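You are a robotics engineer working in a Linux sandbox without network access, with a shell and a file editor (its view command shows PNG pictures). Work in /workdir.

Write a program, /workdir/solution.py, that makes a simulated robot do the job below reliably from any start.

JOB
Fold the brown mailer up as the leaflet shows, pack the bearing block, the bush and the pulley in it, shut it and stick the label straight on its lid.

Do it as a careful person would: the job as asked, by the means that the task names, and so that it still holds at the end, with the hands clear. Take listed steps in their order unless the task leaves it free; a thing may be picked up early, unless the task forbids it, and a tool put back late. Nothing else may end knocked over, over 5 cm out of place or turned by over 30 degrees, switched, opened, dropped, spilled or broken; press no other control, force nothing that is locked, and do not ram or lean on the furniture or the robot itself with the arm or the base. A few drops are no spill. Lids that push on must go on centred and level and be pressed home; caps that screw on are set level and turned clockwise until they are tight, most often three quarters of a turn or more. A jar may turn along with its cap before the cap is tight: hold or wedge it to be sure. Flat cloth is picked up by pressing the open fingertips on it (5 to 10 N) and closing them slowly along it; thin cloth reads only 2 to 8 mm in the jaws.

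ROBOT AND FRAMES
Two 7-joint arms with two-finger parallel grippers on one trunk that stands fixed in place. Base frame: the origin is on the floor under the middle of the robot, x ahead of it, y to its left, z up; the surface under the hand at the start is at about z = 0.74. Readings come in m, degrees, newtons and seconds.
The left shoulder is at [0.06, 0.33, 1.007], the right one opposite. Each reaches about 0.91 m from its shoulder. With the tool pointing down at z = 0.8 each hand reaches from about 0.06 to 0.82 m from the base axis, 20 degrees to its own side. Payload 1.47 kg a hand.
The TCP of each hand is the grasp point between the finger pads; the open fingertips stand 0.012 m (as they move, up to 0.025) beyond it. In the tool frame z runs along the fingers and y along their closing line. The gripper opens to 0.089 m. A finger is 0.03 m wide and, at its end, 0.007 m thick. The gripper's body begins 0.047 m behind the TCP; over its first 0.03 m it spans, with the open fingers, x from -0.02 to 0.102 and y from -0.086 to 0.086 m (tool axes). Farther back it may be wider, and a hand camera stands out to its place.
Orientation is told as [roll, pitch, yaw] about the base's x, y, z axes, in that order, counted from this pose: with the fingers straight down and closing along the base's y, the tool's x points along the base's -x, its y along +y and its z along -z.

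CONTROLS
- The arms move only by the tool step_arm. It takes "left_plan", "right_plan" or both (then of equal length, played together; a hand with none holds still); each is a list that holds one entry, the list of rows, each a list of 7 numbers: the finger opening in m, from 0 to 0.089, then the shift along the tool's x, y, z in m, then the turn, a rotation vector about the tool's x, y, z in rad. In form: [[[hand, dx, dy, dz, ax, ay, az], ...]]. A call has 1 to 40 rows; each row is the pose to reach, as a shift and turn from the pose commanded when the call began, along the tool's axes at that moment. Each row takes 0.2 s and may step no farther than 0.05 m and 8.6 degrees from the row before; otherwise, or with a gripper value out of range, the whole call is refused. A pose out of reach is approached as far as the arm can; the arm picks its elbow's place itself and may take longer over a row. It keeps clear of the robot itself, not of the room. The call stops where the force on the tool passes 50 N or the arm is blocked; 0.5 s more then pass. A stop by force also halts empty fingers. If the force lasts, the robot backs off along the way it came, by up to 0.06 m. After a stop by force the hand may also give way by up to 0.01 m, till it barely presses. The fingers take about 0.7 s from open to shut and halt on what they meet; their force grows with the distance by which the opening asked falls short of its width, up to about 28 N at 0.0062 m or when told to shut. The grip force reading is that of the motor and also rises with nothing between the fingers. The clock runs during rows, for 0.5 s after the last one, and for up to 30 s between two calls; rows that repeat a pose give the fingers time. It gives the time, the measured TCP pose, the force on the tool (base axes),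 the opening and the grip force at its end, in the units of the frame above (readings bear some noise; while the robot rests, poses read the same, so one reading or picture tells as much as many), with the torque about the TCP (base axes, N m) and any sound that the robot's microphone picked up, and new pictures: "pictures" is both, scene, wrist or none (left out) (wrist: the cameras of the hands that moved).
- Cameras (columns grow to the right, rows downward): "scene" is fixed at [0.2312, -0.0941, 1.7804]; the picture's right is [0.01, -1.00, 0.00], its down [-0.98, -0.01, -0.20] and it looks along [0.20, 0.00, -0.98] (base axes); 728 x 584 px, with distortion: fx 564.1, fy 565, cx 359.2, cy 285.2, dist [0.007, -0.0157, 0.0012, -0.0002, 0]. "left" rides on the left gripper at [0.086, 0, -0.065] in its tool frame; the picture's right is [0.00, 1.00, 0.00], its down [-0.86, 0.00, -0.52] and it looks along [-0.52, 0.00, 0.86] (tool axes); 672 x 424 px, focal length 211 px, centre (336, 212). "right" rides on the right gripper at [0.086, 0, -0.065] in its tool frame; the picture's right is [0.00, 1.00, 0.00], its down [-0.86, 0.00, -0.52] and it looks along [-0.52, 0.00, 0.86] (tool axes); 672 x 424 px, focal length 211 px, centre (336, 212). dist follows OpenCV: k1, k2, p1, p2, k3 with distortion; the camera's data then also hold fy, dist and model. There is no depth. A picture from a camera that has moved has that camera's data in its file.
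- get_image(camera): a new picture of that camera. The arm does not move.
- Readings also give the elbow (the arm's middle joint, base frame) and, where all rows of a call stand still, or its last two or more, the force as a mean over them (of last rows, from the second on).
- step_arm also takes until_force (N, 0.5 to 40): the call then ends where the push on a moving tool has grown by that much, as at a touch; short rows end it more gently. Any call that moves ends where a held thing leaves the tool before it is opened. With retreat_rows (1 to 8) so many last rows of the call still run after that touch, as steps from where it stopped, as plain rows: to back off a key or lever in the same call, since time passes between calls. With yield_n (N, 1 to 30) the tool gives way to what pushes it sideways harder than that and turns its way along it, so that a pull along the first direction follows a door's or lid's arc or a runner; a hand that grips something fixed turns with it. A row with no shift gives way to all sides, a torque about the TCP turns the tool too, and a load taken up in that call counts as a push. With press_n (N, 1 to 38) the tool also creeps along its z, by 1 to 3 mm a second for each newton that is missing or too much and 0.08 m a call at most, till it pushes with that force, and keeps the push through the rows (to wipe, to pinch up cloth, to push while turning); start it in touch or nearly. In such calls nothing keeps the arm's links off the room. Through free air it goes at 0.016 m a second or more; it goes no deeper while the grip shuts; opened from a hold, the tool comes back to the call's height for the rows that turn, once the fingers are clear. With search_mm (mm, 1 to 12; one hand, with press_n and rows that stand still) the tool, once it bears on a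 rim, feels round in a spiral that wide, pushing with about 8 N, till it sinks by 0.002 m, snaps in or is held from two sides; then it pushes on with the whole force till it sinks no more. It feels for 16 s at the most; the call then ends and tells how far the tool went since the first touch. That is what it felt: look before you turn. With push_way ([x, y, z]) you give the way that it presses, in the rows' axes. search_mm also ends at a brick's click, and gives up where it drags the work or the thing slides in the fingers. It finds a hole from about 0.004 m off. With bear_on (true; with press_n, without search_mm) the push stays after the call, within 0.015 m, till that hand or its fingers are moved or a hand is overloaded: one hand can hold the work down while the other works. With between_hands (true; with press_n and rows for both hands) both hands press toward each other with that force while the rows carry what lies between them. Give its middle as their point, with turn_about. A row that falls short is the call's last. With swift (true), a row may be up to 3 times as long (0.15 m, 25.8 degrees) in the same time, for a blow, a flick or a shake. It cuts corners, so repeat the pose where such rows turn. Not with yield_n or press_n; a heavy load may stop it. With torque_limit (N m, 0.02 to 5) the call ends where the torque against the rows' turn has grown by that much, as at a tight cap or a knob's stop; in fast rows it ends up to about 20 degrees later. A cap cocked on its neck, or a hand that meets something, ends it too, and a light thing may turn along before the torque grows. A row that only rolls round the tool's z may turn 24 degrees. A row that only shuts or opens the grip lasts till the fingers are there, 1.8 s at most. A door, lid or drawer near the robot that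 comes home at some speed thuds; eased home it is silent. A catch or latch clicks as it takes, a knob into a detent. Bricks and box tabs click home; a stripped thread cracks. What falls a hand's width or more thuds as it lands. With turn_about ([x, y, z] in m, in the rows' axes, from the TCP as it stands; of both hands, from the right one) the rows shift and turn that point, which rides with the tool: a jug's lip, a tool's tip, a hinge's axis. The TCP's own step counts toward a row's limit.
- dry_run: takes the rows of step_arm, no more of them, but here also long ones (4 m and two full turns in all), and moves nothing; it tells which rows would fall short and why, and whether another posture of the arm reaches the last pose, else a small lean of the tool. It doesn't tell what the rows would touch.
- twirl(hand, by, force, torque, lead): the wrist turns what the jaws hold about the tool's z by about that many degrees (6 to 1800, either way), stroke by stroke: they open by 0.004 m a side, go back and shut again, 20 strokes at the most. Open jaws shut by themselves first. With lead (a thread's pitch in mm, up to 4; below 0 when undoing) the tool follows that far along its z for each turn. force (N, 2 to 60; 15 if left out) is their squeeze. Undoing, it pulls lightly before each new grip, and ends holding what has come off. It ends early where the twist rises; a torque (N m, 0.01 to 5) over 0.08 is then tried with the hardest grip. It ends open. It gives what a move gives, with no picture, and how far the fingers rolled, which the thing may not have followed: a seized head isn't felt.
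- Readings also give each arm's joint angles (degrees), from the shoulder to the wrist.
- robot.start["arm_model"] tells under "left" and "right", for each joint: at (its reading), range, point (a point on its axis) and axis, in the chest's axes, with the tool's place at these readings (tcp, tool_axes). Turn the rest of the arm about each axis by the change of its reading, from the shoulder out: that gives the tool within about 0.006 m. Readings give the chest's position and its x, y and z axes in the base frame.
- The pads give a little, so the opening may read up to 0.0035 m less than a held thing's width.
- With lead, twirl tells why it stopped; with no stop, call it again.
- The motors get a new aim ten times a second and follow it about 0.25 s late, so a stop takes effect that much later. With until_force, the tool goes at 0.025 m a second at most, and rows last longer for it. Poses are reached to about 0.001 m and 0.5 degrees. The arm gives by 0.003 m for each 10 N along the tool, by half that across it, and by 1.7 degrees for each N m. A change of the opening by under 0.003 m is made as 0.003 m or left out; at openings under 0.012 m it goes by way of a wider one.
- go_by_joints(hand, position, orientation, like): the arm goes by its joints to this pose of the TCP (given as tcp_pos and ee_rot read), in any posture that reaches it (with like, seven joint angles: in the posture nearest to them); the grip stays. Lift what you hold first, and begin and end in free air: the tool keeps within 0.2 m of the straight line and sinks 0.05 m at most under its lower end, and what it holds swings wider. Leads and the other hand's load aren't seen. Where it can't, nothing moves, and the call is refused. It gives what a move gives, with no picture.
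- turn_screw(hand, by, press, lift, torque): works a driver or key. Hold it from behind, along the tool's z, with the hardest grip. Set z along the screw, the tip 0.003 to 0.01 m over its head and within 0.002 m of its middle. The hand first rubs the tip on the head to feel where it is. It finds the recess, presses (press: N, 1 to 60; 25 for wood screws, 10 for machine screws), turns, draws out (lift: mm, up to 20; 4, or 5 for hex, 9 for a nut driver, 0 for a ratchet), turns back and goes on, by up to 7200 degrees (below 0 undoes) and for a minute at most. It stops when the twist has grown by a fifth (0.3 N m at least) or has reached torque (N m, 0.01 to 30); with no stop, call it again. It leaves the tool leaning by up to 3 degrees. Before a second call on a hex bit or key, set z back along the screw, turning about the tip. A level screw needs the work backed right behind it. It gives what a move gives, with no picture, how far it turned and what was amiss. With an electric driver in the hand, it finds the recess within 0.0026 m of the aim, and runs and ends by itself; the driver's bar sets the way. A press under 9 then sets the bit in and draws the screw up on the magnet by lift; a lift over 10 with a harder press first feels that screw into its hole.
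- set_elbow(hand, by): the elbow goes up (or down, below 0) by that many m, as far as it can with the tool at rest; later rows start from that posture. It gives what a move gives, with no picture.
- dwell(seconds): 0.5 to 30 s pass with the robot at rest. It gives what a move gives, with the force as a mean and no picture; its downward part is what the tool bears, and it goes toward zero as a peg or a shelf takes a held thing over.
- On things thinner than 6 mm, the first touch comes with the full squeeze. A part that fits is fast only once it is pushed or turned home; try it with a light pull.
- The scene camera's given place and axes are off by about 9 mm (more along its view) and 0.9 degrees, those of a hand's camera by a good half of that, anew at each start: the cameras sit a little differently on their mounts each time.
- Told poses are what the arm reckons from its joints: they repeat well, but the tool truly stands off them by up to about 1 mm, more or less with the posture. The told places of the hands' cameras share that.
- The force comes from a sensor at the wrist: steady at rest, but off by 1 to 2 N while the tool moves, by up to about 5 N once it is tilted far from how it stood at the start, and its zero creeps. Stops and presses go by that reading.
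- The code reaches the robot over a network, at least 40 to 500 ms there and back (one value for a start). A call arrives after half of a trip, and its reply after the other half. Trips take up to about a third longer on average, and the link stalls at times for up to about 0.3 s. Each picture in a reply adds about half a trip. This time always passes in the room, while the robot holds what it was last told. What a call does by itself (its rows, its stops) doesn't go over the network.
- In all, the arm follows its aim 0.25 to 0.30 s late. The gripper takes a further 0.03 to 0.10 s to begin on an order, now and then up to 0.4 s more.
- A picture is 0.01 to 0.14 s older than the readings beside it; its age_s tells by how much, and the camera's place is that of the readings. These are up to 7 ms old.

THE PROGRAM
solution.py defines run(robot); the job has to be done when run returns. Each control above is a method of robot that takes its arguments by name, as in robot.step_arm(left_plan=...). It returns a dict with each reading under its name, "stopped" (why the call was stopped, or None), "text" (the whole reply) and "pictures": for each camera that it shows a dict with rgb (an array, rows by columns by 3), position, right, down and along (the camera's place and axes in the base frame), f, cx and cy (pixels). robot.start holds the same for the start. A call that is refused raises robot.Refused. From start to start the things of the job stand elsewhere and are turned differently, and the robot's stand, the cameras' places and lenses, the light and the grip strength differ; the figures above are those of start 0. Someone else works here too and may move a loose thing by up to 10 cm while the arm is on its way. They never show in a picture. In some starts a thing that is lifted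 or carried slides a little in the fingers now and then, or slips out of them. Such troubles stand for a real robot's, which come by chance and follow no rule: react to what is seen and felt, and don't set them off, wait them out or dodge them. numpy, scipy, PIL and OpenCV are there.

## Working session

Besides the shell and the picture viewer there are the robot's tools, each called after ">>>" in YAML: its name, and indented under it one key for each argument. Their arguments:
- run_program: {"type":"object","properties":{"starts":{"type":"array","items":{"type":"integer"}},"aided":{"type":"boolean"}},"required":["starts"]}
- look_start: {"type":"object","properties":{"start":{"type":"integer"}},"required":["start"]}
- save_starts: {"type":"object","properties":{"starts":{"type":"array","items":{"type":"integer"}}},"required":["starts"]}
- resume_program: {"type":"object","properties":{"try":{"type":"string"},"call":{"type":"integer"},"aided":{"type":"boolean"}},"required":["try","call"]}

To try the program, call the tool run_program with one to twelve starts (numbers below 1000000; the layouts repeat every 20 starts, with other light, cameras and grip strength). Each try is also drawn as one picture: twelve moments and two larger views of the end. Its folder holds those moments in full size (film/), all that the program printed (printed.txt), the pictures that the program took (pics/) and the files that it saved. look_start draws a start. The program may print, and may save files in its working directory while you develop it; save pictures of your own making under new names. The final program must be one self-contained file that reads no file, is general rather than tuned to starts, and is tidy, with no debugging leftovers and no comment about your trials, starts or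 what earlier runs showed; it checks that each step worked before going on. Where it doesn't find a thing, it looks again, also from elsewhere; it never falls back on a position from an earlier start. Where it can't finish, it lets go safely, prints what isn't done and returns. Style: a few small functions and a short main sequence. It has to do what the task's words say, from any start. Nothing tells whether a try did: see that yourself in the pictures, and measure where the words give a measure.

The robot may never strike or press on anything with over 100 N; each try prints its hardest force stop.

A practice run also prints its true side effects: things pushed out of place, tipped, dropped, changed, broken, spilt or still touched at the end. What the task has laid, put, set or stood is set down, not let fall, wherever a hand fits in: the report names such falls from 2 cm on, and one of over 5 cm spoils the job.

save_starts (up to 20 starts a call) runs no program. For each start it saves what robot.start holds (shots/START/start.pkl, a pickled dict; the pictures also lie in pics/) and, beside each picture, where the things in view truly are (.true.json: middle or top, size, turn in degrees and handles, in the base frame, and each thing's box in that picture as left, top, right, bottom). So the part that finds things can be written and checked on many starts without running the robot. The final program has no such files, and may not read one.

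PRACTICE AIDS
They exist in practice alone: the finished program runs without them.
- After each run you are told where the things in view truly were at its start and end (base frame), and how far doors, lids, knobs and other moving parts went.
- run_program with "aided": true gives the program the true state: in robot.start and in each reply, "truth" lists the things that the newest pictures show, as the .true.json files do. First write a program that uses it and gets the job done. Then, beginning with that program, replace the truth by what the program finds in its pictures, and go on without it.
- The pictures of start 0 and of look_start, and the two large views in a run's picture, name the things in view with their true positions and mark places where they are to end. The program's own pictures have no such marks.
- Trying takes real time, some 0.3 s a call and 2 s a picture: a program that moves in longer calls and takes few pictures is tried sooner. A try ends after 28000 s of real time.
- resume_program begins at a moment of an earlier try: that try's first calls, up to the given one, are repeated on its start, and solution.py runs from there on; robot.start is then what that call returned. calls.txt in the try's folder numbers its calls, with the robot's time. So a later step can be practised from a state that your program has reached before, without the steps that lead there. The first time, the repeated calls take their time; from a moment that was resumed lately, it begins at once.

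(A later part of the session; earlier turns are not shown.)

```bash
cd /workdir; cat src/f_pack.py src/g_lid.py src/h_label.py src/i_main.py; cat dev/hook.py; cat mk2.sh mk3.sh; cat dev/x1.py dev/x2.py
```

```text
# ---------------------------------------------------------------- handling the parts

PARTS = {  # colour, width in the jaws, where along it they grip, their place in the mailer and their lean there
    'bearing block': ('blue', 38, -9, (50, -6), (-9, -5)),
    'bush': ('brass', 31, 0, (0, 23), (0, -18)),
    'pulley': ('red', 49, 0, (-45, -9), (9, -3)),
}
GRIP_HEIGHT = 4.5


def grip_frame(parts, name):
    """The frame to grip a part in: across the block, and for a round part clear of its neighbours."""
    part = parts[name]
    if name == 'bearing block':
        return part

    def room(frame):
        return min(75, *[np.linalg.norm(frame.point(x, 0)[:2] - other.origin)
                         for x in (-45, 45) for other in parts.values() if other is not part])

    return max((Frame(*part.origin, yaw) for yaw in (90, 60, 120, 30, 150, 0)), key=room)


def holds(hand, name):
    return abs(hand.opening() - PARTS[name][1]) < 4


def pick(hand, parts, name):
    """Find a part where it now lies, grip it and lift it clear of the others."""
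    _, width, along, _, lean = PARTS[name]

    def stance(z, opening=width + 30):
        return grip_frame(parts, name).stance(hand, 0, along, z, AHEAD, (0, lean[1]), opening)

    for _ in range(7):
        hand.go(hand.shifted(z=max(0, TABLE + 120 - hand.stance[2])), stance(120, 89), rest=2)
        expected = parts[name]
        parts[name] = find_part(look(hand), name) or scout(hand, name, lambda views: find_part(views, name))
        if np.linalg.norm(parts[name].origin - expected.origin) > 20:
            continue
        hand.go(stance(60), stance(26), rest=1)
        if hand.go(stance(GRIP_HEIGHT), step=6, until_force=5):
            continue
        hand.go(hand.shifted(opening=width - 9))
        if holds(hand, name):
            hand.go(hand.shifted(z=30), step=15, rest=1)
        if holds(hand, name):
            return
        hand.go(hand.shifted(opening=width + 30))
    raise Trouble(f'could not pick up the {name}')


def set_down(hand, name, stance):
    """Lower the part until it touches and let go; stance(z, opening) is the way down."""
    width = PARTS[name][1]
    hand.go(stance(GRIP_HEIGHT + 14, width - 9), step=20, rest=1)
    if not holds(hand, name):
        raise Trouble(f'the {name} slipped out')
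    hand.go(stance(GRIP_HEIGHT - 2, width - 9), step=4, until_force=3)
    hand.go(hand.shifted(opening=width + 7))
    hand.go(stance(60, width + 7), stance(100, width + 7))


def set_aside(hand, parts, name, spot):
    _, _, along, _, lean = PARTS[name]

    def stance(z, opening):
        return spot.stance(hand, 0, along, z, AHEAD, (0, lean[1]), opening)

    pick(hand, parts, name)
    hand.go(stance(35, hand.stance[6]), step=30)
    parts[name] = spot
    set_down(hand, name, stance)


def in_mailer(box, part):
    return part is not None and (np.abs(box.local(part.origin)) < (85, 50)).all()


def pack_part(rig, box, parts, name):
    hand = rig.left
    _, width, along, (x, y), lean = PARTS[name]

    def stance(z, opening):
        return box.stance(hand, x + lean[0] * z / 114, y - max(z - 75, 0), z + 3, AHEAD, lean, opening)

    def work():
        hand.go(hover(hand, box, AHEAD, 140))
        pick(hand, parts, name)
        hand.go(*[box.stance(hand, 175, y - 25, z, AHEAD, (0, lean[1]), width - 9) for z in (35, 85)], stance(80, width - 9), step=30, rest=1)
        confirm(rig.right, box)
        set_down(hand, name, stance)

    def packed():
        rig.left.go(box.stance(hand, 60, -30, 170, OUTWARD, opening=89), rest=2)
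        parts[name] = find_part(look(*rig.hands), name, 14) or parts[name]
        return in_mailer(box, parts[name])

    insist(rig, box, f'pack the {name}', work, [], packed)


# ---------------------------------------------------------------- shutting the lid

def hold_top(hand, box):
    """Hold the mailer down by the top of a side wall, clear of the lid and its wings."""
    def stance(z, force=0):
        return hand.pushing(box.padded(hand, 96.5, z, 24, 40, -1), force)

    hand.go(box.stance(hand, 200, 0, 150, AHEAD, (20, 0), 24), box.stance(hand, 150, 0, 110, AHEAD, (40, 0), 24), stance(76), rest=1)
    hand.go(stance(66), stance(65.5, 20), step=5, rest=2)
    confirm(hand.rig.other(hand), box)


def bend_tuck(hand, box):
    """Take the tuck between the fingers from the side and turn it forward about its crease."""
    def stance(angle, x=62, opening=5):
        cos, sin = heading(angle)
        return box.centred(hand, x, 52 - 33 * sin, 169 + 33 * cos, INWARD + angle, (90, 0), opening)

    hand.go(hover(hand, box, INWARD, 220), stance(0, 150, 36), stance(0, 62, 36), stance(0), rest=2)
    hand.go(*[stance(angle) for angle in np.linspace(0, 120, 16)[1:]], rest=2)
    hand.go(*[stance(angle) for angle in np.linspace(120, 63, 5)[1:]], stance(63, 62, 24), stance(63, 170, 24))


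def bend_wing(hand, box):
    """Push the wing round from behind and pinch it flat against the lid."""
    def stance(angle, out=0.0, behind=0.0):
        cos, sin = heading(angle)
        pad = 52.5 - 40 * sin + 1.5 * cos + np.interp(angle, (0, 40, 80, 100, 150, 180), (13, 8, 7, 0, 0, 2))
        opening = np.interp(angle, (100, 150, 180), (56, 27, 0))
        return box.centred(hand, 93 + 40 * cos + 1.5 * sin + out, pad + opening / 2 + behind, 108 + out / 2, INWARD, (60, 0), opening)

    hand.go(hover(hand, box, INWARD, 200), stance(0, 60, 12), stance(0, 0, 12), rest=1)
    hand.go(*[stance(angle) for angle in np.linspace(0, 180, 21)], step=12, rest=2)
    hand.go(*[stance(angle) for angle in (150, 130, 110, 90, 75)], stance(75, 70), step=25)


def on_lid(lid, along, under):
    """Where (y, z) a point of the lid is, counted from its crease, when it is shut by this angle."""
    cos, sin = heading(lid)
    return vec(54 - along * sin - under * cos, 64.5 + along * cos - under * sin)


def close_lid(hand, box):
    """Bring the lid down with one finger, pinch the tuck in behind the front wall with the other and press it home."""
    def behind(lid, lean, opening, up=0.0):
        y, z = on_lid(lid, 76.5, -1.5 - up) + opening / 2 * heading(lean) * (-1, 1)
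        return box.centred(hand, 0, y, z, OUTWARD, (0, lean), opening)

    def pinch(lid, tuck):
        cos, sin = heading(tuck)
        gap = on_lid(lid, 104.5 + 30 * cos + 1.5 * sin, 30 * sin - 1.5 * cos) - on_lid(lid, 76.5, -1.5)
        return behind(lid, np.degrees(np.arctan2(gap[1], -gap[0])), np.linalg.norm(gap))

    start = behind(np.clip(box[LID] - 5, 0, 45), 20, 89, 8)
    hand.go(hover(hand, box, OUTWARD, 245), start + vec(0, 0, 90, 0, 0, 0, 0), start, rest=1)
    for ways in ([behind(lid, 20, 89) for lid in np.linspace(np.clip(box[LID] - 5, 0, 45), 50, 6)],
                 [behind(50, 20, 60)] + [pinch(50, tuck) for tuck in (60, 75, 90, 102, 112)],
                 [pinch(56, 112), pinch(62, 111), pinch(67, 107)],
                 [behind(68, 10, 50), behind(75, 20, 45, 1), behind(82, 20, 45, 2)],
                 [behind(90, 20, 45, 2), behind(93, 20, 45, 2)]):
        hand.go(*ways, step=10, rest=2)
    hand.go(behind(90, 20, 45, 60), step=20)


def shut(rig, box):
    def bend(hand, flap, work, angle, least):
        def step():
            hold_top(rig.other(hand), box)
            box.bent([flap], angle)
            work(hand, box)

        insist(rig, box, f'bend the {flap[0]}', step, [flap], lambda: box[flap] >= least)

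    def close():
        hold_top(rig.right, box)
        close_lid(rig.left, box)
        box.bent([LID, TUCK], 90)

    bend(rig.right, TUCK, bend_tuck, 60, 40)
    for hand in (rig.right, rig.left):
        bend(hand, ('wing', hand.side), bend_wing, 93, 78)
    insist(rig, box, 'shut the lid', close, [LID, TUCK], lambda: box[LID] > 85 and box[TUCK] > 80)
    box.locked(list(box.loose))


# ---------------------------------------------------------------- the label

LID_TOP = 65.5
LABEL_PLACE = 18.5  # along the mailer
PINCH = (25.0, 27.5)  # where the fingertips take the label: toward the hand's side, and toward its foot
LABEL_LEAN = 55.0


def label_hand(rig, label):
    """The hand whose wrist is most at ease at its end of the label."""
    def strain(hand):
        return abs(np.linalg.norm(label.point(-hand.side * 246, 28, 247) - np.r_[hand.shoulder, 1007]) - 480)

    return min(rig.hands, key=strain)


def take_label(rig, label, edge):
    """Pinch the label by the corner that stands out over the feeder, and peel it off."""
    def stance(x, z, opening=0, y=PINCH[1]):
        return label.centred(hand, x, y, z, AHEAD, (LABEL_LEAN, 0), opening)

    rig.right.go(label.stance(rig.right, 0, 10, 190, AHEAD, opening=89), rest=2)
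    label = find_label(look(rig.right), edge) or scout(rig.right, 'label', lambda views: find_label(views, edge))
    hand = label_hand(rig, label)
    if hand is rig.left:
        rig.right.go(label.stance(rig.right, 200, 0, 200, OUTWARD, opening=89))
    hand.go(stance(70, 190, 30), stance(70, 82, 30), (stance(PINCH[0], 75, 30), 12), rest=2)
    hand.go(stance(PINCH[0], 75, 12), stance(PINCH[0], 82, 6), step=3, rest=1)
    hand.go(stance(PINCH[0], 82))
    hand.go((stance(PINCH[0], 90), 3), (stance(PINCH[0], 110, 0, 35), 5), (stance(PINCH[0], 170, 0, 35), 15))
    return hand


def lay_label(hand, box):
    """Land the label's far edge on the lid, pin it with the other hand and lay the rest down."""
    other = hand.rig.other(hand)
    middle = -hand.side * LABEL_PLACE

    def arc(angle, out=0.0, opening=0):
        x, z = vec(middle - 45, LID_TOP) + 68 * heading(angle)
        return box.centred(hand, x + out, PINCH[1], z + out / 5, AHEAD, (LABEL_LEAN, 0), opening)

    def pin(z):
        return box.stance(other, 33 - middle, 0, z, AHEAD, (10, 0))

    other.go(box.stance(other, 150, -20, 170, AHEAD, opening=89))
    hand.go(arc(55) + vec(0, 0, 50, 0, 0, 0, 0), step=20, rest=1)
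    hand.go(arc(55), step=10, rest=2)
    look(other)
    hand.go(arc(40), arc(28), arc(18), step=4, rest=1)
    other.go(pin(130), pin(LID_TOP + 12), rest=1)
    other.go(pin(LID_TOP - 6), step=3, until_force=6)
    other.go(other.shifted(z=-2), step=2)
    hand.go(arc(8), step=4, rest=1)
    hand.go(arc(9, 0, 10), rest=1)
    hand.go(arc(9, 20, 10), arc(9, 40, 10), step=4)
    hand.go(box.stance(hand, 150, 0, 140, AHEAD, (LABEL_LEAN, 0), 10), hover(hand, box))
    other.back_off()


def press_label(hand, box):
    """Press the label on all over."""
    for x in (33, 16, 0, -16, -33):
        for y in (-16, 16):
            def stance(z):
                return box.stance(hand, x - hand.side * LABEL_PLACE, y, z, AHEAD)

            hand.go(stance(LID_TOP + 12), rest=1)
            hand.go(stance(LID_TOP - 6), step=3, until_force=6)
            hand.go(stance(LID_TOP + 12))


def stick_label(rig, box, label, edge):
    hand = take_label(rig, label, edge)
    lay_label(hand, box)
    rig.right.go(hover(rig.right, box))
    press_label(rig.left, box)
    inspect(rig, box)


# ---------------------------------------------------------------- the job

def run(robot):
    rig = Rig(robot)
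    box, parts, label, edge = prepare(rig)
    fold(rig, box)
    for name in PARTS:
        pack_part(rig, box, parts, name)
    shut(rig, box)
    stick_label(rig, box, label, edge)


# ================================================================ development hooks
import sys, pickle, traceback
np.set_printoptions(precision=1, suppress=True, linewidth=200)
TRUTH, LOG, DEV = {}, open('log.txt', 'w'), {'n': 0, 'box': None, 'help': True}
def log(*a): print(*a, file=LOG, flush=True)
def say(*a): print(*a); log(*a)
def note(o):
    for t in o.get('truth') or []: TRUTH[t['name']] = dict(t, stamp=o.get('time', DEV['rig'].reply['time']), n=DEV['n'])
def true_frame():
    m = TRUTH['brown mailer']; y = [m['yaw']]
    for n, t in TRUTH.items():
        if n.endswith(('front wall', 'back wall', 'outer wall')) and t['n'] == m['n']:
            y.append(m['yaw'] + wrap(np.degrees(np.arctan2(t['axis'][1], t['axis'][0])) - m['yaw'], 90))
    return Frame(*(1000 * vec(*m['centre'][:2])), float(np.mean(y[1:] or y)))
def true_name(flap):
    return 'brown mailer ' + {0: '', 1: 'left ', -1: 'right '}[flap[1]] + {'ridge': 'wall top', 'tuck': 'tuck flap', 'wing': 'lid wing'}.get(flap[0], flap[0])
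def short(flap): return ''.join(w[0] for w in flap[0].split()) + {0: '', 1: 'R', -1: 'L'}[flap[1]]
def true_angles(recent=2):
    return {f: TRUTH[true_name(f)]['now'] for f in FLAPS if true_name(f) in TRUTH and 'now' in TRUTH[true_name(f)] and TRUTH[true_name(f)]['n'] >= DEV['n'] - recent}
def where():
    names = [f.name for f in traceback.extract_stack()][::-1]
    return '<'.join([n for n in names if n not in ('where', 'go', 'play', 'together', 'call', '<lambda>', '<listcomp>', 'work', 'step', 'locate_', 'insist', 'insist_', 'wrapped')][:2])
class Spy:
    def __init__(self, robot): self.robot, self.start, self.Refused = robot, robot.start, robot.Refused
    def __getattr__(self, name):
        def call(**kw):
            o = getattr(self.robot, name)(**kw); DEV['n'] += 1; note(o)
            if name == 'get_image': DEV.setdefault('pics', []).append(DEV['n'])
            return o
        return call
_play = Rig.play
def play(self, plans, **kw):
    try: return _play(self, plans, **kw)
    finally:
        o = self.reply; box = DEV['box']
        extra = [e for e in o['text'].split('chest axes')[1].split('\n')[1:] if e.strip() and not e.startswith(('pictures', 'truth', 'stops so far')) and 'joints allow' not in e and 'as much as was asked' not in e]
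        for h in plans:
            m = h.measured(); F = h.force(); s = vec(-h.side, 1); b = box or Frame(0, 0, 0); q = o[h.name + '_joint angles']
            log('%d t=%.0f %s %s tip %s %.1f err %s F %s %.1f op %.1f q3 %.0f q7 %.0f' % (DEV['n'], o['time'], where(), h.name[0], (b.local(m[:2]) * s), m[2] - TABLE, np.r_[turned((m - h.stance)[:2], -b.yaw) * s, (m - h.stance)[2]], turned(F[:2], -b.yaw) * s, F[2], h.opening(), q[2], q[6]), ' | '.join(extra)[:200])
Rig.play = play
def dump(views, tag, **more):
    rig = DEV['rig']
    pickle.dump(dict(views=[dict(hand=v.hand.name, pic=v.raw, stances=v.stances, openings=v.openings) for v in views], truth=dict(TRUTH), n=DEV['n'], tag=tag,
                     mounts=[h.mount.copy() for h in rig.hands], whites=[h.white for h in rig.hands], **more), open('v%03d.pkl' % DEV['n'], 'wb'))
_init = View.__init__
def init(self, hand, picture):
    _init(self, hand, picture)
    self.raw = dict({k: v for k, v in picture.items() if k != 'rgb'}, png=cv2.imencode('.png', picture['rgb'])[1].tobytes())
    self.stances = [h.stance.copy() for h in hand.rig.hands]; self.openings = [h.opening() for h in hand.rig.hands]
View.__init__ = init
_fit = fit_edges
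def fit_edges(thing, views, spread, hands=()):
    DEV['share'] = r = _fit(thing, views, spread, hands)
    if hands:
        dump(views, 'survey', pose=thing.pose.copy()); DEV['box'] = thing
        if TRUTH: t = true_frame(); say('survey err', thing.origin - t.origin, '%.1f' % wrap(thing.yaw - t.yaw), np.round(r, 2).tolist(), *[h.mount for h in hands])
    return r
_locate = Mailer.locate
def locate_(self, views, worked=()):
    dump(views, where(), pose=self.pose.copy(), loose=set(self.loose), worked=list(worked))
    before = self.solids()[0]; fail = None
    try: moved = _locate(self, views, worked)
    except Trouble as e: fail = e
    line = '%d t=%.0f LOOK %s %s' % (DEV['n'], DEV['rig'].reply['time'], where(), np.round(DEV['share'], 2).tolist())
    if not TRUTH:
        log(line, self.pose)
        if fail: raise fail
        return moved
    t = true_frame(); A = true_angles(); err = np.r_[t.local(self.origin), wrap(self.yaw - t.yaw)]
    bad = fail or TRUTH['brown mailer']['tilt'] < 5 and np.abs(err[:2]).max() > 2.5 or abs(err[2]) > 1.3 or any(abs(self[f] - A[f]) > 10 for f in worked if f in A)
    (say if bad else log)(line, 'BAD' if bad else '', 'at', t.pose, 'tilt', TRUTH['brown mailer']['tilt'], 'err', err, ' '.join('%s=%.0f/%.0f' % (short(f), self[f], A.get(f, -99)) for f in FLAPS if f in self.loose or abs(A.get(f, self[f]) - self[f]) > 3))
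    if bad and DEV['help']:
        self.pose[:3] = t.pose
        for f in A:
            if f in self.loose: self.pose[3 + FLAPS.index(f)] = A[f]
        return np.linalg.norm(self.solids()[0] - before, axis=1).max()
    if fail: raise fail
    return moved
Mailer.locate = locate_
_find_part = find_part
def find_part(views, name, z=8.0):
    f = _find_part(views, name, z); dump(views, 'part', name=name, z=z)
    if name in TRUTH:
        t = TRUTH[name]; c = 1000 * vec(*t['centre'])
        log('%d PART %s %s true %s tilt %s' % (DEV['n'], where(), name, c, t['tilt']), 'inbox', DEV['box'].local(c[:2]), 'err', None if f is None else np.r_[f.origin - c[:2], wrap(f.yaw - t['yaw'] - 90, 180)])
    return f
_find_label = find_label
def find_label(views, edge):
    f = _find_label(views, edge); dump(views, 'label', edge=edge)
    if 'label' in TRUTH:
        t = TRUTH['label']; c = 1000 * vec(*t['centre'])
        log('%d LABEL edge %.0f true %s' % (DEV['n'], edge, c), np.round(DEV['share'], 2).tolist(), 'err', None if f is None else np.r_[f.origin - c[:2], wrap(f.yaw - t['yaw'], 180)])
    return f
_insist = insist
RESUME = None
DEV['k'] = 0
def insist(rig, box, what, *rest):
    DEV['k'] += 1
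    if RESUME and DEV['k'] < RESUME['k']: return
    if RESUME and DEV['k'] == RESUME['k']:
        box.pose[:] = RESUME['pose']; box.loose = set(RESUME['loose']); DEV['n'] = RESUME['n']; rig.clicks = RESUME['clicks']
        for h, (mount, white, stance, zero) in zip(rig.hands, RESUME['hands']): h.mount, h.white, h.stance, h.zero = mount, white, stance, zero
    DEV.setdefault('steps', []).append('%s@%d' % (what.split()[-2][:3] + what.split()[-1][:4], DEV['n']))
    log('=====', what, DEV['n'])
    if 'things' in DEV:
        parts, label, edge = DEV['things']
        pickle.dump(dict(k=DEV['k'], n=DEV['n'], pose=box.pose, loose=box.loose, clicks=rig.clicks, hands=[(h.mount, h.white, h.stance, h.zero) for h in rig.hands],
                         parts={n: p.pose for n, p in parts.items()}, label=label.pose, edge=edge, truth=dict(TRUTH)), open('s%03d.pkl' % DEV['n'], 'wb'))
    return _insist(rig, box, what, *rest)
_prepare = prepare
def prepare(rig):
    if RESUME:
        DEV['k'] = 1; DEV['box'] = Mailer(0, 0, 0)
        r = DEV['box'], {n: Frame(*p) for n, p in RESUME['parts'].items()}, Label(*RESUME['label'], 75.5), RESUME['edge']
        if rig.reply.get('truth') is not None or AIDED: TRUTH.update(RESUME['truth'])
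    else: r = _prepare(rig)
    DEV['things'] = r[1:]
    return r
_Rig = Rig.__init__
def rig_init(self, robot):
    DEV['rig'] = self; _Rig(self, robot); note(robot.start)
Rig.__init__ = rig_init
_run = run
def report():
    say('steps', ' '.join(DEV.get('steps', [])), 'end@%d' % DEV['n'])
    if TRUTH and 'label' in TRUTH:
        b = true_frame(); t = TRUTH['label']
        say('label', b.local(1000 * vec(*t['centre'][:2])), 'yaw %.0f' % wrap(t['yaw'] - b.yaw, 180), t['foot_top_z'])
def run(robot):
    try: _run(Spy(robot))
    except Exception: say(''.join(traceback.format_exc().splitlines(True)[-5:]))
    report()
#!/bin/bash
cd /workdir; cat src/*.py dev/hook.py "$@" > solution.py; python3 -m py_compile solution.py && echo ok; date +%T
#!/bin/bash
# usage: mk3.sh runs/NNN_startS/sNNN.pkl [extra files]
cd /workdir; f=$1; shift
python3 -c "import base64,sys; print('import base64; AIDED = True; RESUME = pickle.loads(base64.b64decode(%r))' % base64.b64encode(open(sys.argv[1],'rb').read()))" $f > /tmp/res.py
./mk2.sh /tmp/res.py "$@"
def _run(robot):
    rig = Rig(robot); L, R = rig.hands
    DEV['box'] = Frame(0, 0, 0)
    def truth():
        robot.get_image(camera='left'); log('   true', true_frame().pose)
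    L.stance[3] = wrap(L.stance[3] - 180) + 180; R.stance[3] = wrap(R.stance[3] + 180) - 180
    R.go(R.shifted(y=-150, z=40))
    def trial(tag, local, d, step, turn=227, lean=(0, 0), opening=0, force=6, **kw):
        truth(); box = Mailer(*true_frame().pose)
        s = np.r_[box.point(*local, 3), turn, lean, opening]
        s[2] += np.abs(tool_pose(s)[1][2, :2]) @ (15, 7 + opening / 2)
        log('---', tag)
        try:
            L.go(s + vec(0, 0, 30, 0, 0, 0, 0), s + vec(0, 0, 8, 0, 0, 0, 0))
            L.go(L.pushing(s, force), step=5, rest=1)
            L.go(L.shifted(*d), step=step, **kw)
            L.go(L.shifted(*-vec(*d)), step=step, **kw)
        except Trouble as e: log('STOP')
        L.back_off(); L.jump(L.stance)
    trial('same', (27, -60), (30, 10), 4.6)
    trial('base middle', (0, 0), (30, 10), 4.6)
    trial('base middle fast', (0, 0), (30, 10), 17)
    trial('wall middle', (0, -85), (30, 10), 4.6)
    trial('open', (0, 0), (30, 10), 4.6, opening=60)
    trial('lean', (27, -60), (30, 10), 4.6, lean=(20, 6))
    trial('lean back', (27, -60), (30, 10), 4.6, lean=(-20, -6))
    trial('tangent', (27, -60), (20, 20), 4.6)
    trial('light', (27, -60), (30, 10), 4.6, force=2)
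    truth()
def _run(robot):
    rig = Rig(robot); L, R = rig.hands
    DEV['box'] = Frame(416, -360, 90)
    R.stance[3] = wrap(R.stance[3] + 180) - 180; L.stance[3] = wrap(L.stance[3] - 180) + 180
    L.go(np.r_[340, -150, 900, 180, 0, 0, 89], np.r_[400, -200, 850, 270, 0, 40, 89])
    for op in (30, 20, 12, 6, 0):
        R.go(R.shifted(opening=op), rest=3)
        for c in ('left', 'right'):
            o = robot.get_image(camera=c)
        log(TRUTH['label'])
```

```bash
cd /workdir; cut -c1-220 runs/079_start2/log.txt | head -90
```

```text
1 t=7 survey<prepare l tip [550.1 128.3] 209.6 err [ 0.1  0.3 -0.4] F [-0.2  0.2] -0.1 op 88.8 q3 -3 q7 22 
1 t=7 survey<prepare r tip [-550.1 -171.9] 210.2 err [-0.1  0.1  0.2] F [-0.  -0.1] 0.1 op 88.8 q3 -14 q7 16 
4 t=10 survey<prepare l tip [549.8 127.9] 209.9 err [-0.2 -0.1 -0.1] F [0.2 0.3] 0.2 op 88.8 q3 -10 q7 111 
4 t=10 survey<prepare r tip [-550.3 -172.1] 210.6 err [-0.3 -0.1  0.6] F [ 0.4 -0.3] 0.0 op 88.8 q3 -19 q7 105 
survey err [0.2 0.2] -0.2 [0.87, 0.94, 0.83, 0.79, 0.86, 0.86] [  4.2   2.7 -12.    0.6  -0.2  -0.3] [-0.4 -0.8  4.8  0.3 -0.2  0.4]
6 LABEL edge 322 true [ 603. -288.  815.] [0.7, 0.16, 0.0, 0.41, 0.32, 0.51] err [0.1 0.5 0.2]
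6 PART find_part<prepare bearing block true [687. 416. 748.] tilt 0 inbox [  50.7 -419.7] err [2.8 2.  4.8]
6 PART find_part<prepare bush true [480. 245. 748.] tilt 0 inbox [ 175.9 -182.2] err [  0.5  -0.8 -38.5]
6 PART find_part<prepare pulley true [708. 242. 748.] tilt 0 inbox [ -35.7 -267.2] err [  2.   2. -42.]
===== slide the blank into place 6
7 t=18 pick<set_aside l tip [ 175.  -181.5] 124.3 err [-0.1  0.1 -0.4] F [-0.4  0.1] -0.3 op 88.8 q3 -6 q7 7 
8 PART find_part<pick bush true [480. 245. 748.] tilt 0 inbox [ 175.9 -182.2] err [ 2. -1. 42.]
9 t=20 pick<set_aside l tip [ 174.1 -181.5] 30.6 err [ 0.4  0.5 -0. ] F [-0.7  0. ] -0.2 op 60.7 q3 -8 q7 5 
10 t=22 pick<set_aside l tip [ 173.4 -181.3] 8.9 err [-0.2  0.7 -0.2] F [-0.7  0. ] -0.2 op 60.7 q3 -7 q7 5 
11 t=23 pick<set_aside l tip [ 173.6 -182. ] 9.4 err [0.  0.1 0.2] F [-0.3 -0. ] -0.2 op 21.8 q3 -8 q7 5 
12 t=24 pick<set_aside l tip [ 173.6 -181.5] 8.7 err [-0.   0.6 -0.4] F [-0.3 -0. ] -0.1 op 60.7 q3 -7 q7 5 
13 t=26 pick<set_aside l tip [ 173.4 -181.8] 124.4 err [-0.2  0.3 -0.2] F [-0.5  0.1] -0.3 op 88.8 q3 -8 q7 7 
14 PART find_part<pick bush true [415. 256. 748.] tilt 0 inbox [ 240.1 -167.3] err [ 2.2  1.4 13.4]
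15 t=28 pick<set_aside l tip [ 239. -169.] 124.5 err [ 0.4  0.4 -0.1] F [-0.1  0.2] -0.4 op 88.8 q3 -8 q7 8 
16 PART find_part<pick bush true [415. 256. 748.] tilt 0 inbox [ 240.1 -167.3] err [ 2.  0. 40.]
17 t=30 pick<set_aside l tip [ 238.8 -167.8] 31.0 err [0.5 0.3 0.4] F [-0.4  0.1] -0.3 op 61.1 q3 -7 q7 6 
18 t=32 pick<set_aside l tip [ 238.7 -167.6] 9.5 err [0.4 0.5 0.4] F [-0.5  0.1] -0.3 op 61.1 q3 -7 q7 5 
19 t=33 pick<set_aside l tip [ 239.2 -167.4] 8.6 err [ 1.   0.7 -0.6] F [-0.7  0. ] -0.6 op 31.1 q3 -7 q7 6 
20 t=34 pick<set_aside l tip [ 238.  -167.4] 39.1 err [-0.2  0.7 -0.1] F [-0.4 -0.2] -1.2 op 31.1 q3 -7 q7 6 
21 t=36 set_aside<make_room l tip [ 255.2 -370.9] 39.5 err [ 0.4  0.5 -0.2] F [-0.5 -0. ] -1.3 op 31.1 q3 -16 q7 -15 
22 t=37 set_down<set_aside l tip [ 255.  -370.8] 22.6 err [ 0.2  0.6 -0.6] F [-0.4  0.2] -0.8 op 31.1 q3 -16 q7 -16 
23 t=39 set_down<set_aside l tip [ 254.5 -370.8] 7.5 err [-0.3  0.6  0.3] F [-0.6 -0. ] -0.3 op 31.1 q3 -15 q7 -16 
24 t=40 set_down<set_aside l tip [ 254.9 -371. ] 7.4 err [0.2 0.4 0.3] F [-0.3 -0. ] -0.3 op 38.1 q3 -17 q7 -16 
25 t=41 set_down<set_aside l tip [ 255.1 -371.1] 104.2 err [ 0.3  0.3 -0.4] F [-0.5 -0.3] -0.5 op 38.1 q3 -18 q7 -15 
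26 t=44 pick<set_aside l tip [ -36.9 -268.7] 120.7 err [-0.1  1.2 -0.1] F [-0.6 -0. ] -0.2 op 88.4 q3 -9 q7 4 
27 PART find_part<pick pulley true [708. 242. 748.] tilt 0 inbox [ -35.7 -267.2] err [ -2.   0. -42.]
28 t=46 pick<set_aside l tip [ -33.8 -266.1] 26.6 err [ 0.1  0.4 -0.2] F [ 0.1 -0.3] -0.4 op 79.2 q3 -8 q7 4 
29 t=48 pick<set_aside l tip [ -33.6 -265.9] 4.7 err [ 0.2  0.5 -0.6] F [-0.  -0.2] -0.4 op 79.2 q3 -8 q7 4 
30 t=50 pick<set_aside l tip [ -33.4 -265.8] 4.7 err [ 0.5  0.6 -0.6] F [0.1 0.1] -1.0 op 48.5 q3 -8 q7 4 
31 t=51 pick<set_aside l tip [ -33.7 -266.2] 34.9 err [ 0.2  0.2 -0.4] F [-0.1 -0. ] -1.0 op 48.5 q3 -8 q7 4 
32 t=54 set_aside<make_room l tip [ 157.4 -421.6] 35.2 err [ 0.3  1.3 -0.6] F [-0.2  0.1] -1.1 op 48.5 q3 -14 q7 -19 
33 t=55 set_down<set_aside l tip [ 157.2 -422.6] 18.7 err [ 0.   0.3 -0.6] F [ 0.1 -0.3] -0.7 op 48.5 q3 -14 q7 -19 
34 t=56 set_down<set_aside l tip [ 156.9 -422.2] 2.9 err [-0.3  0.8 -0.4] F [ 0.1 -0.3] -1.0 op 48.5 q3 -13 q7 -20 
35 t=58 set_down<set_aside l tip [ 156.9 -422.2] 3.5 err [-0.3  0.8  0.2] F [-0.2 -0.1] -0.3 op 55.5 q3 -13 q7 -20 
36 t=59 set_down<set_aside l tip [ 157.7 -422.5] 100.0 err [ 0.6  0.5 -0.8] F [-0.1 -0.1] -0.6 op 55.5 q3 -15 q7 -18 
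37 t=62 drag<slide l tip [ 163.4 -332.8] 229.8 err [ 0.5  0.2 -0.2] F [ 0.1 -0.2] -0.4 op 88.8 q3 -22 q7 83 
38 t=66 drag<slide r tip [134.4   0.5] 150.3 err [-0.6  0.5 -0. ] F [ 0.2 -0. ] -0.1 op 59.2 q3 -1 q7 -10 
39 t=66 LOOK confirm<drag [0.84]  at [572.    9.  157.6] tilt 0 err [ 0.1 -0.  -0.1] 
41 t=80 drag<slide r tip [-76.9  78.5] 2.4 err [ 3.2 -3.9  7. ] F [ 2.8 -1.6] 8.3 op 60.7 q3 -15 q7 61 
42 t=82 back_off<stand_back r tip [134.9   0. ] 99.9 err [ 0.6  0.8 -0.1] F [0.1 0.1] -0.2 op 59.2 q3 -18 q7 65 
43 t=84 stand_back<inspect l tip [199.4 -19.7] 170.0 err [-0.6  0.3  0. ] F [ 0.2 -0.1] -0.1 op 88.8 q3 -16 q7 95 
43 t=84 stand_back<inspect r tip [200.4 -19.4] 170.0 err [0.4 0.6 0. ] F [-0.  0.] -0.2 op 88.8 q3 -25 q7 116 
45 t=84 LOOK inspect<prepare [0.11, 0.04] BAD at [431.  35. 146.] tilt 0 err [ -18.4   96.5 -111.4] 
46 t=87 drag<slide l tip [ 207.4 -306.4] 229.8 err [ 0.4  0.3 -0.2] F [ 0.  -0.2] 0.1 op 88.8 q3 -24 q7 86 
47 t=91 drag<slide r tip [134.9   0.6] 149.6 err [-0.1  0.6 -0.4] F [ 0.1 -0. ] 0.2 op 59.6 q3 -12 q7 -1 
48 t=91 LOOK confirm<drag [0.69]  at [431.  35. 146.] tilt 0 err [ 0.2 -0.1 -0. ] 
50 t=102 drag<slide r tip [73.  34.8] 2.4 err [ 2.9 -4.1  5.5] F [ 3.1 -3.4] 8.4 op 61.1 q3 -21 q7 52 
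51 t=104 back_off<stand_back r tip [134.6  -1.7] 100.7 err [-0.3  0.2  0.7] F [-0.1 -0.1] 0.0 op 59.6 q3 -27 q7 56 
52 t=106 stand_back<inspect l tip [199.3 -20.3] 170.0 err [-0.7 -0.3  0. ] F [0.2 0.2] -0.1 op 88.8 q3 -17 q7 95 
52 t=106 stand_back<inspect r tip [200.1 -19.5] 170.5 err [0.1 0.5 0.5] F [-0.2 -0.1] 0.1 op 88.8 q3 -36 q7 114 
54 t=106 LOOK inspect<prepare [0.66, 0.58]  at [423.   80.  126.9] tilt 0 err [ 0.5 -0.2  0.1] 
55 t=110 drag<slide l tip [ 295.5 -222.4] 230.1 err [-0.   0.2  0.1] F [-0.1 -0.1] -0.1 op 88.8 q3 -28 q7 80 
56 t=114 drag<slide r tip [134.8  -0.2] 150.2 err [-0.2 -0.2  0.2] F [ 0.1 -0. ] 0.1 op 59.9 q3 -22 q7 11 
57 t=114 LOOK confirm<drag [0.64]  at [423.   80.  126.9] tilt 0 err [0.5 0.  0.2] 
58 t=122 drag<slide r tip [121.5  30.5] 2.2 err [ 1.4 -4.1  5. ] F [ 2.  -3.2] 8.9 op 61.4 q3 -26 q7 39 
60 t=125 back_off<stand_back r tip [135.1  -0.7] 100.0 err [-0.2  0.8 -0. ] F [ 0.3 -0. ] -0.1 op 59.9 q3 -33 q7 46 
61 t=128 stand_back<inspect l tip [200.3 -20.9] 170.8 err [ 0.3 -0.9  0.8] F [ 0.1 -0.1] 0.0 op 88.8 q3 -17 q7 95 
61 t=128 stand_back<inspect r tip [200.5 -19.2] 170.4 err [0.5 0.8 0.4] F [-0.1 -0.1] 0.0 op 88.8 q3 -43 q7 113 
63 t=128 LOOK inspect<prepare [0.63, 0.62]  at [434.   98.  113.5] tilt 0 err [ 0.   0.1 -0.2] 
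64 t=132 drag<slide l tip [ 339.  -146.9] 229.5 err [-0.9 -0.6 -0.5] F [0. 0.] -0.1 op 88.8 q3 -30 q7 77 
65 t=136 drag<slide r tip [134.7  -0.2] 150.1 err [-0.3 -0.2  0.1] F [0.2 0.3] -0.0 op 60.3 q3 -29 q7 18 
66 t=136 LOOK confirm<drag [0.66]  at [434.   98.  113.5] tilt 0 err [-0.2  0.3 -0.1] 
67 t=143 drag<slide r tip [137.   18.3] 2.6 err [ 0.5 -4.   5.3] F [ 0.9 -2.7] 8.3 op 61.4 q3 -30 q7 30 
68 t=145 back_off<stand_back r tip [136.2  -1.4] 100.5 err [0.6 0.  0.5] F [ 0.3 -0. ] -0.2 op 60.7 q3 -35 q7 38 
69 t=149 stand_back<inspect l tip [199.7 -20.4] 170.2 err [-0.3 -0.4  0.2] F [-0.2  0.3] -0.1 op 88.8 q3 -16 q7 95 
69 t=149 stand_back<inspect r tip [200.3 -19.5] 169.7 err [ 0.3  0.5 -0.3] F [ 0.2 -0.1] 0.0 op 88.8 q3 -50 q7 112 
72 t=151 LOOK inspect<prepare [0.71, 0.69]  at [445.  102.  104.5] tilt 0 err [ 0.5 -0.4  0.2] 
73 t=154 drag<slide l tip [358.1 -93.7] 230.4 err [ 0.  -0.3  0.4] F [-0.1 -0.2] -0.1 op 88.8 q3 -28 q7 75 
74 t=158 drag<slide r tip [135.  -0.] 149.3 err [-0.  -0.  -0.7] F [-0.1  0.1] -0.0 op 59.9 q3 9 q7 30 
75 t=158 LOOK confirm<drag [0.71]  at [445.  102.  104.5] tilt 0 err [ 0.6 -0.2  0.2] 
76 t=163 drag<slide r tip [139.4  10. ] 2.6 err [-0.8 -3.5  5.2] F [ 0.4 -2.3] 7.6 op 60.7 q3 5 q7 46 
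77 t=165 back_off<stand_back r tip [135.4  -0.6] 99.8 err [ 0.3  0.1 -0.2] F [-0.1  0.2] -0.3 op 59.9 q3 6 q7 44 
78 t=168 stand_back<inspect l tip [200.4 -20.8] 170.2 err [ 0.4 -0.8  0.2] F [-0.1 -0.1] 0.2 op 88.8 q3 -17 q7 95 
78 t=168 stand_back<inspect r tip [200.5 -19.6] 170.2 err [0.5 0.4 0.2] F [-0.1  0.1] 0.0 op 88.8 q3 -3 q7 118 
80 t=168 LOOK inspect<prepare [0.74, 0.7]  at [454.  102.   98.6] tilt 0 err [0.8 0.1 0.1] 
  File "solution.py", line 1325, in insist
    return _insist(rig, box, what, *rest)
  File "solution.py", line 595, in insist
    raise Trouble(f'could not {what}')
<run_path>.Trouble: could not slide the blank into place

steps intplac@6 end@80
label [-407.9  -88.9] yaw -30 [0.815, 0.816]
```

```bash
cd /workdir; for s in 0 1 3 4 5; do echo "== $s"; grep -E "LOOK inspect<prepare|LABEL edge" runs/079_start$s/log.txt | cut -c1-150; done; grep -n "=====" runs/079_start0/log.txt
```

```text
== 0
6 LABEL edge 274 true [ 547. -437.  815.] [0.0, 0.52, 0.0, 0.54, 0.0, 0.0] err [ 0.2  1.6 -0.4]
49 t=84 LOOK inspect<prepare [0.76, 0.78]  at [480.  -21.   76.7] tilt 0 err [ 0.6 -0.4  0. ] 
57 t=100 LOOK inspect<prepare [0.75, 0.76]  at [467.  -14.   85.4] tilt 0 err [ 0.3  0.  -0.2] 
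== 1
6 LABEL edge 272 true [ 542. -422.  815.] [0.0, 0.15, 0.0, 0.05, 0.0, 0.0] err None
8 LABEL edge 272 true [ 542. -422.  815.] [0.53] err [-0.9 -0.3 -0.7]
39 t=85 LOOK inspect<prepare [0.7, 0.81]  at [451.  -21.   63.9] tilt 0 err [ 0.   0.1 -0.1] 
47 t=106 LOOK inspect<prepare [0.7, 0.77]  at [450.  -16.   76.1] tilt 0 err [ 0.6  0.5 -0.3] 
56 t=127 LOOK inspect<prepare [0.72, 0.79]  at [456.  -15.   81.4] tilt 0 err [ 0.8  0.6 -0.4] 
64 t=145 LOOK inspect<prepare [0.75, 0.76]  at [460.  -13.   84.3] tilt 0 err [ 0.3  0.1 -0. ] 
328 LABEL edge 272 true [ 542. -422.  815.] [0.53] err [-0.   0.7 -0.7]
== 3
6 LABEL edge 224 true [ 448. -363.  815.] [0.0, 0.55, 0.0, 0.41, 0.24, 0.48] err [0.6 0.  0. ]
48 t=84 LOOK inspect<prepare [0.83, 0.79]  at [ 434.     3.  -153.9] tilt 0 err [ 0.5 -0.3 -0.2] 
57 t=109 LOOK inspect<prepare [0.84, 0.83]  at [426.   -2.  161.4] tilt 0 err [0.1 0.2 0.2] 
66 t=130 LOOK inspect<prepare [0.83, 0.7]  at [414.   12.  130.5] tilt 0 err [-0.6 -0.  -0.4] 
74 t=148 LOOK inspect<prepare [0.77, 0.7]  at [428.   23.  115.5] tilt 0 err [-0.2  0.2  0.1] 
83 t=168 LOOK inspect<prepare [0.78, 0.78]  at [441.   27.  105.7] tilt 0 err [ 0.1 -0.1  0.2] 
== 4
6 LABEL edge 272 true [ 559. -231.  815.] [0.8, 0.81, 0.77, 0.69, 0.86, 0.82] err None
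8 LABEL edge 272 true [ 559. -231.  815.] [0.0] err None
10 LABEL edge 272 true [ 559. -231.  815.] [0.53] err [-0.1 -1.3 -0.3]
53 t=92 LOOK inspect<prepare [0.9, 0.77]  at [ 452.   170.  -161.4] tilt 0 err [0.6 1.1 0. ] 
63 t=114 LOOK inspect<prepare [0.78, 0.69]  at [413.  144.  163.2] tilt 0 err [-0.4  0.5 -0.3] 
72 t=136 LOOK inspect<prepare [0.67, 0.69]  at [402.  166.  135.4] tilt 0 err [-1.3  0.   0.1] 
80 t=155 LOOK inspect<prepare [0.71, 0.7]  at [416.  177.  119.9] tilt 0 err [-0.9 -0.5 -0.3] 
88 t=173 LOOK inspect<prepare [0.75, 0.7]  at [436.  181.  109.3] tilt 0 err [-0.7 -0.2 -0.2] 
== 5
6 LABEL edge 322 true [ 573. -361.  815.] [0.0, 0.47, 0.0, 0.43, 0.0, 0.0] err [-0.6  0.1 -0.6]
49 t=103 LOOK inspect<prepare [0.8, 0.9]  at [485.  105.  -28.6] tilt 0 err [-0.9 -0.3  0.2] 
69 t=149 LOOK inspect<prepare [0.12, 0.04] BAD at [433.  117.   12.7] tilt 0 err [27.8 49.4 89.8] 
72 t=153 LOOK inspect<prepare [0.74, 0.67]  at [433.  117.   12.7] tilt 0 err [ 0.7  0.4 -0.1] 
75 t=156 LOOK inspect<prepare [0.72, 0.76]  at [433.  117.   12.7] tilt 0 err [ 0.3  0.2 -0.2] 
78 t=160 LOOK inspect<prepare [0.73, 0.7]  at [433.  117.   12.7] tilt 0 err [ 0.3  0.2 -0.2] 
10:===== slide the blank into place 6
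60:===== stand the front wall 57
93:===== stand the back wall 89
104:===== fold the ears in 100
119:===== fold the ears in 115
134:===== lock a side wall 130
```

```bash
cd /workdir; grep -E "LOOK|=====" runs/079_start0/log.txt | cut -c1-200 | tail -32
```

```text
===== slide the blank into place 6
42 t=66 LOOK confirm<drag [0.83]  at [572.  -72.   41.3] tilt 0 err [ 0.3 -0.6  0.2] 
49 t=84 LOOK inspect<prepare [0.76, 0.78]  at [480.  -21.   76.7] tilt 0 err [ 0.6 -0.4  0. ] 
52 t=90 LOOK confirm<drag [0.77]  at [480.  -21.   76.7] tilt 0 err [ 0.5 -0.9 -0. ] 
57 t=100 LOOK inspect<prepare [0.75, 0.76]  at [467.  -14.   85.4] tilt 0 err [ 0.3  0.  -0.2] 
===== stand the front wall 57
62 t=108 LOOK confirm<hold [0.74]  at [467.  -14.   85.4] tilt 0 err [ 0.3  0.2 -0.3] 
74 t=128 LOOK confirm<hold [0.57]  at [468.  -15.   85.4] tilt 0 err [ 0.3  0.2 -0.1] bw=24/24
83 t=144 LOOK confirm<stand_front [0.56]  at [468.  -15.   85.4] tilt 0 err [ 0.9 -0.1  0. ] fw=32/32 bw=25/24
89 t=159 LOOK inspect<stand_walls [0.44, 0.66]  at [463.  -15.   85.5] tilt 25 err [ 0.1 -7.   0.1] fw=68/70 bw=28/-99
===== stand the back wall 89
93 t=165 LOOK confirm<hold [0.67]  at [469.  -16.   85.4] tilt 0 err [0.9 0.1 0.2] fw=70/-99 bw=23/-99
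100 t=180 LOOK inspect<stand_walls [0.87, 0.87]  at [469.  -16.   85.4] tilt 0 err [ 0.4 -0.2 -0.1] fw=70/-99 bw=65/-99
===== fold the ears in 100
105 t=190 LOOK confirm<hold [0.86]  at [469.  -16.   85.4] tilt 0 err [ 1.   0.1 -0.1] fw=70/70 bw=66/66 l=0/4
115 t=212 LOOK inspect<fold_ears [0.89, 0.86]  at [469.  -16.   85.4] tilt 0 err [ 0.2  0.1 -0.1] fw=66/-99 bw=61/-99 feL=75/75 beL=76/74
===== fold the ears in 115
120 t=222 LOOK confirm<hold [0.89]  at [469.  -16.   85.4] tilt 0 err [-0.1  0.3 -0.1] fw=66/66 bw=61/62 l=0/3 feL=75/75 beL=76/74
130 t=246 LOOK inspect<fold_ears [0.86, 0.86]  at [468. -16.  85.] tilt 0 err [1.1 0.  0. ] fw=68/-99 bw=63/-99 feR=74/75 feL=74/75 beR=73/74 beL=76/74
===== lock a side wall 130
135 t=255 LOOK confirm<hold [0.83]  at [468.  -15.   84.9] tilt 0 err [ 0.6  1.4 -0.2] fw=66/67 bw=65/62 l=0/3 feR=73/75 feL=74/75 beR=72/74 beL=76/74
175 t=370 LOOK inspect<close_side [0.6, 0.83] BAD at [499. -10.  79.] tilt 0 err [ 1.2  0.2 -0.1] fw=71/-99 bw=67/-99 feR=72/75 feL=73/-99 beR=55/57 beL=75/74 owL=51/51 rL=43/36 iwL=47/75
180 t=379 LOOK confirm<hold [0.63]  at [499. -10.  79.] tilt 0 err [ 1.3  0.5 -0.3] fw=71/70 bw=67/66 feR=75/75 feL=73/-99 beR=57/57 beL=74/-99 owL=51/-99 rL=36/36 iwL=75/-99
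196 t=423 LOOK inspect<close_side [0.63, 0.82] BAD at [505.   -8.   77.9] tilt 0 err [ 0.5  0.2 -0.3] fw=71/-99 bw=66/-99 feR=68/71 feL=72/75 beR=53/-99 beL=73/74 owL=51/51 rL=51/33 iwL=53/78
201 t=432 LOOK confirm<hold [0.68]  at [505.   -8.   77.9] tilt 0 err [ 1.3  0.5 -0.6] fw=72/70 bw=66/66 feR=71/71 feL=75/-99 beR=53/57 beL=74/-99 owL=51/-99 rL=34/33 iwL=79/-99
218 t=478 LOOK inspect<close_side [0.58, 0.75]  at [523.  -28.   70.7] tilt 0 err [ 0.8 -0.2  0. ] fw=69/-99 bw=64/-99 feR=71/72 feL=74/-99 beR=57/57 beL=73/74 owL=41/-99 rL=42/32 iwL=52/62
223 t=487 LOOK confirm<hold [0.61]  at [523.  -28.   70.7] tilt 0 err [ 1.3  0.5 -0.1] fw=68/68 bw=64/64 feR=71/72 feL=74/75 beR=58/57 beL=73/-99 owL=41/-99 rL=41/-99 iwL=52/-99
```

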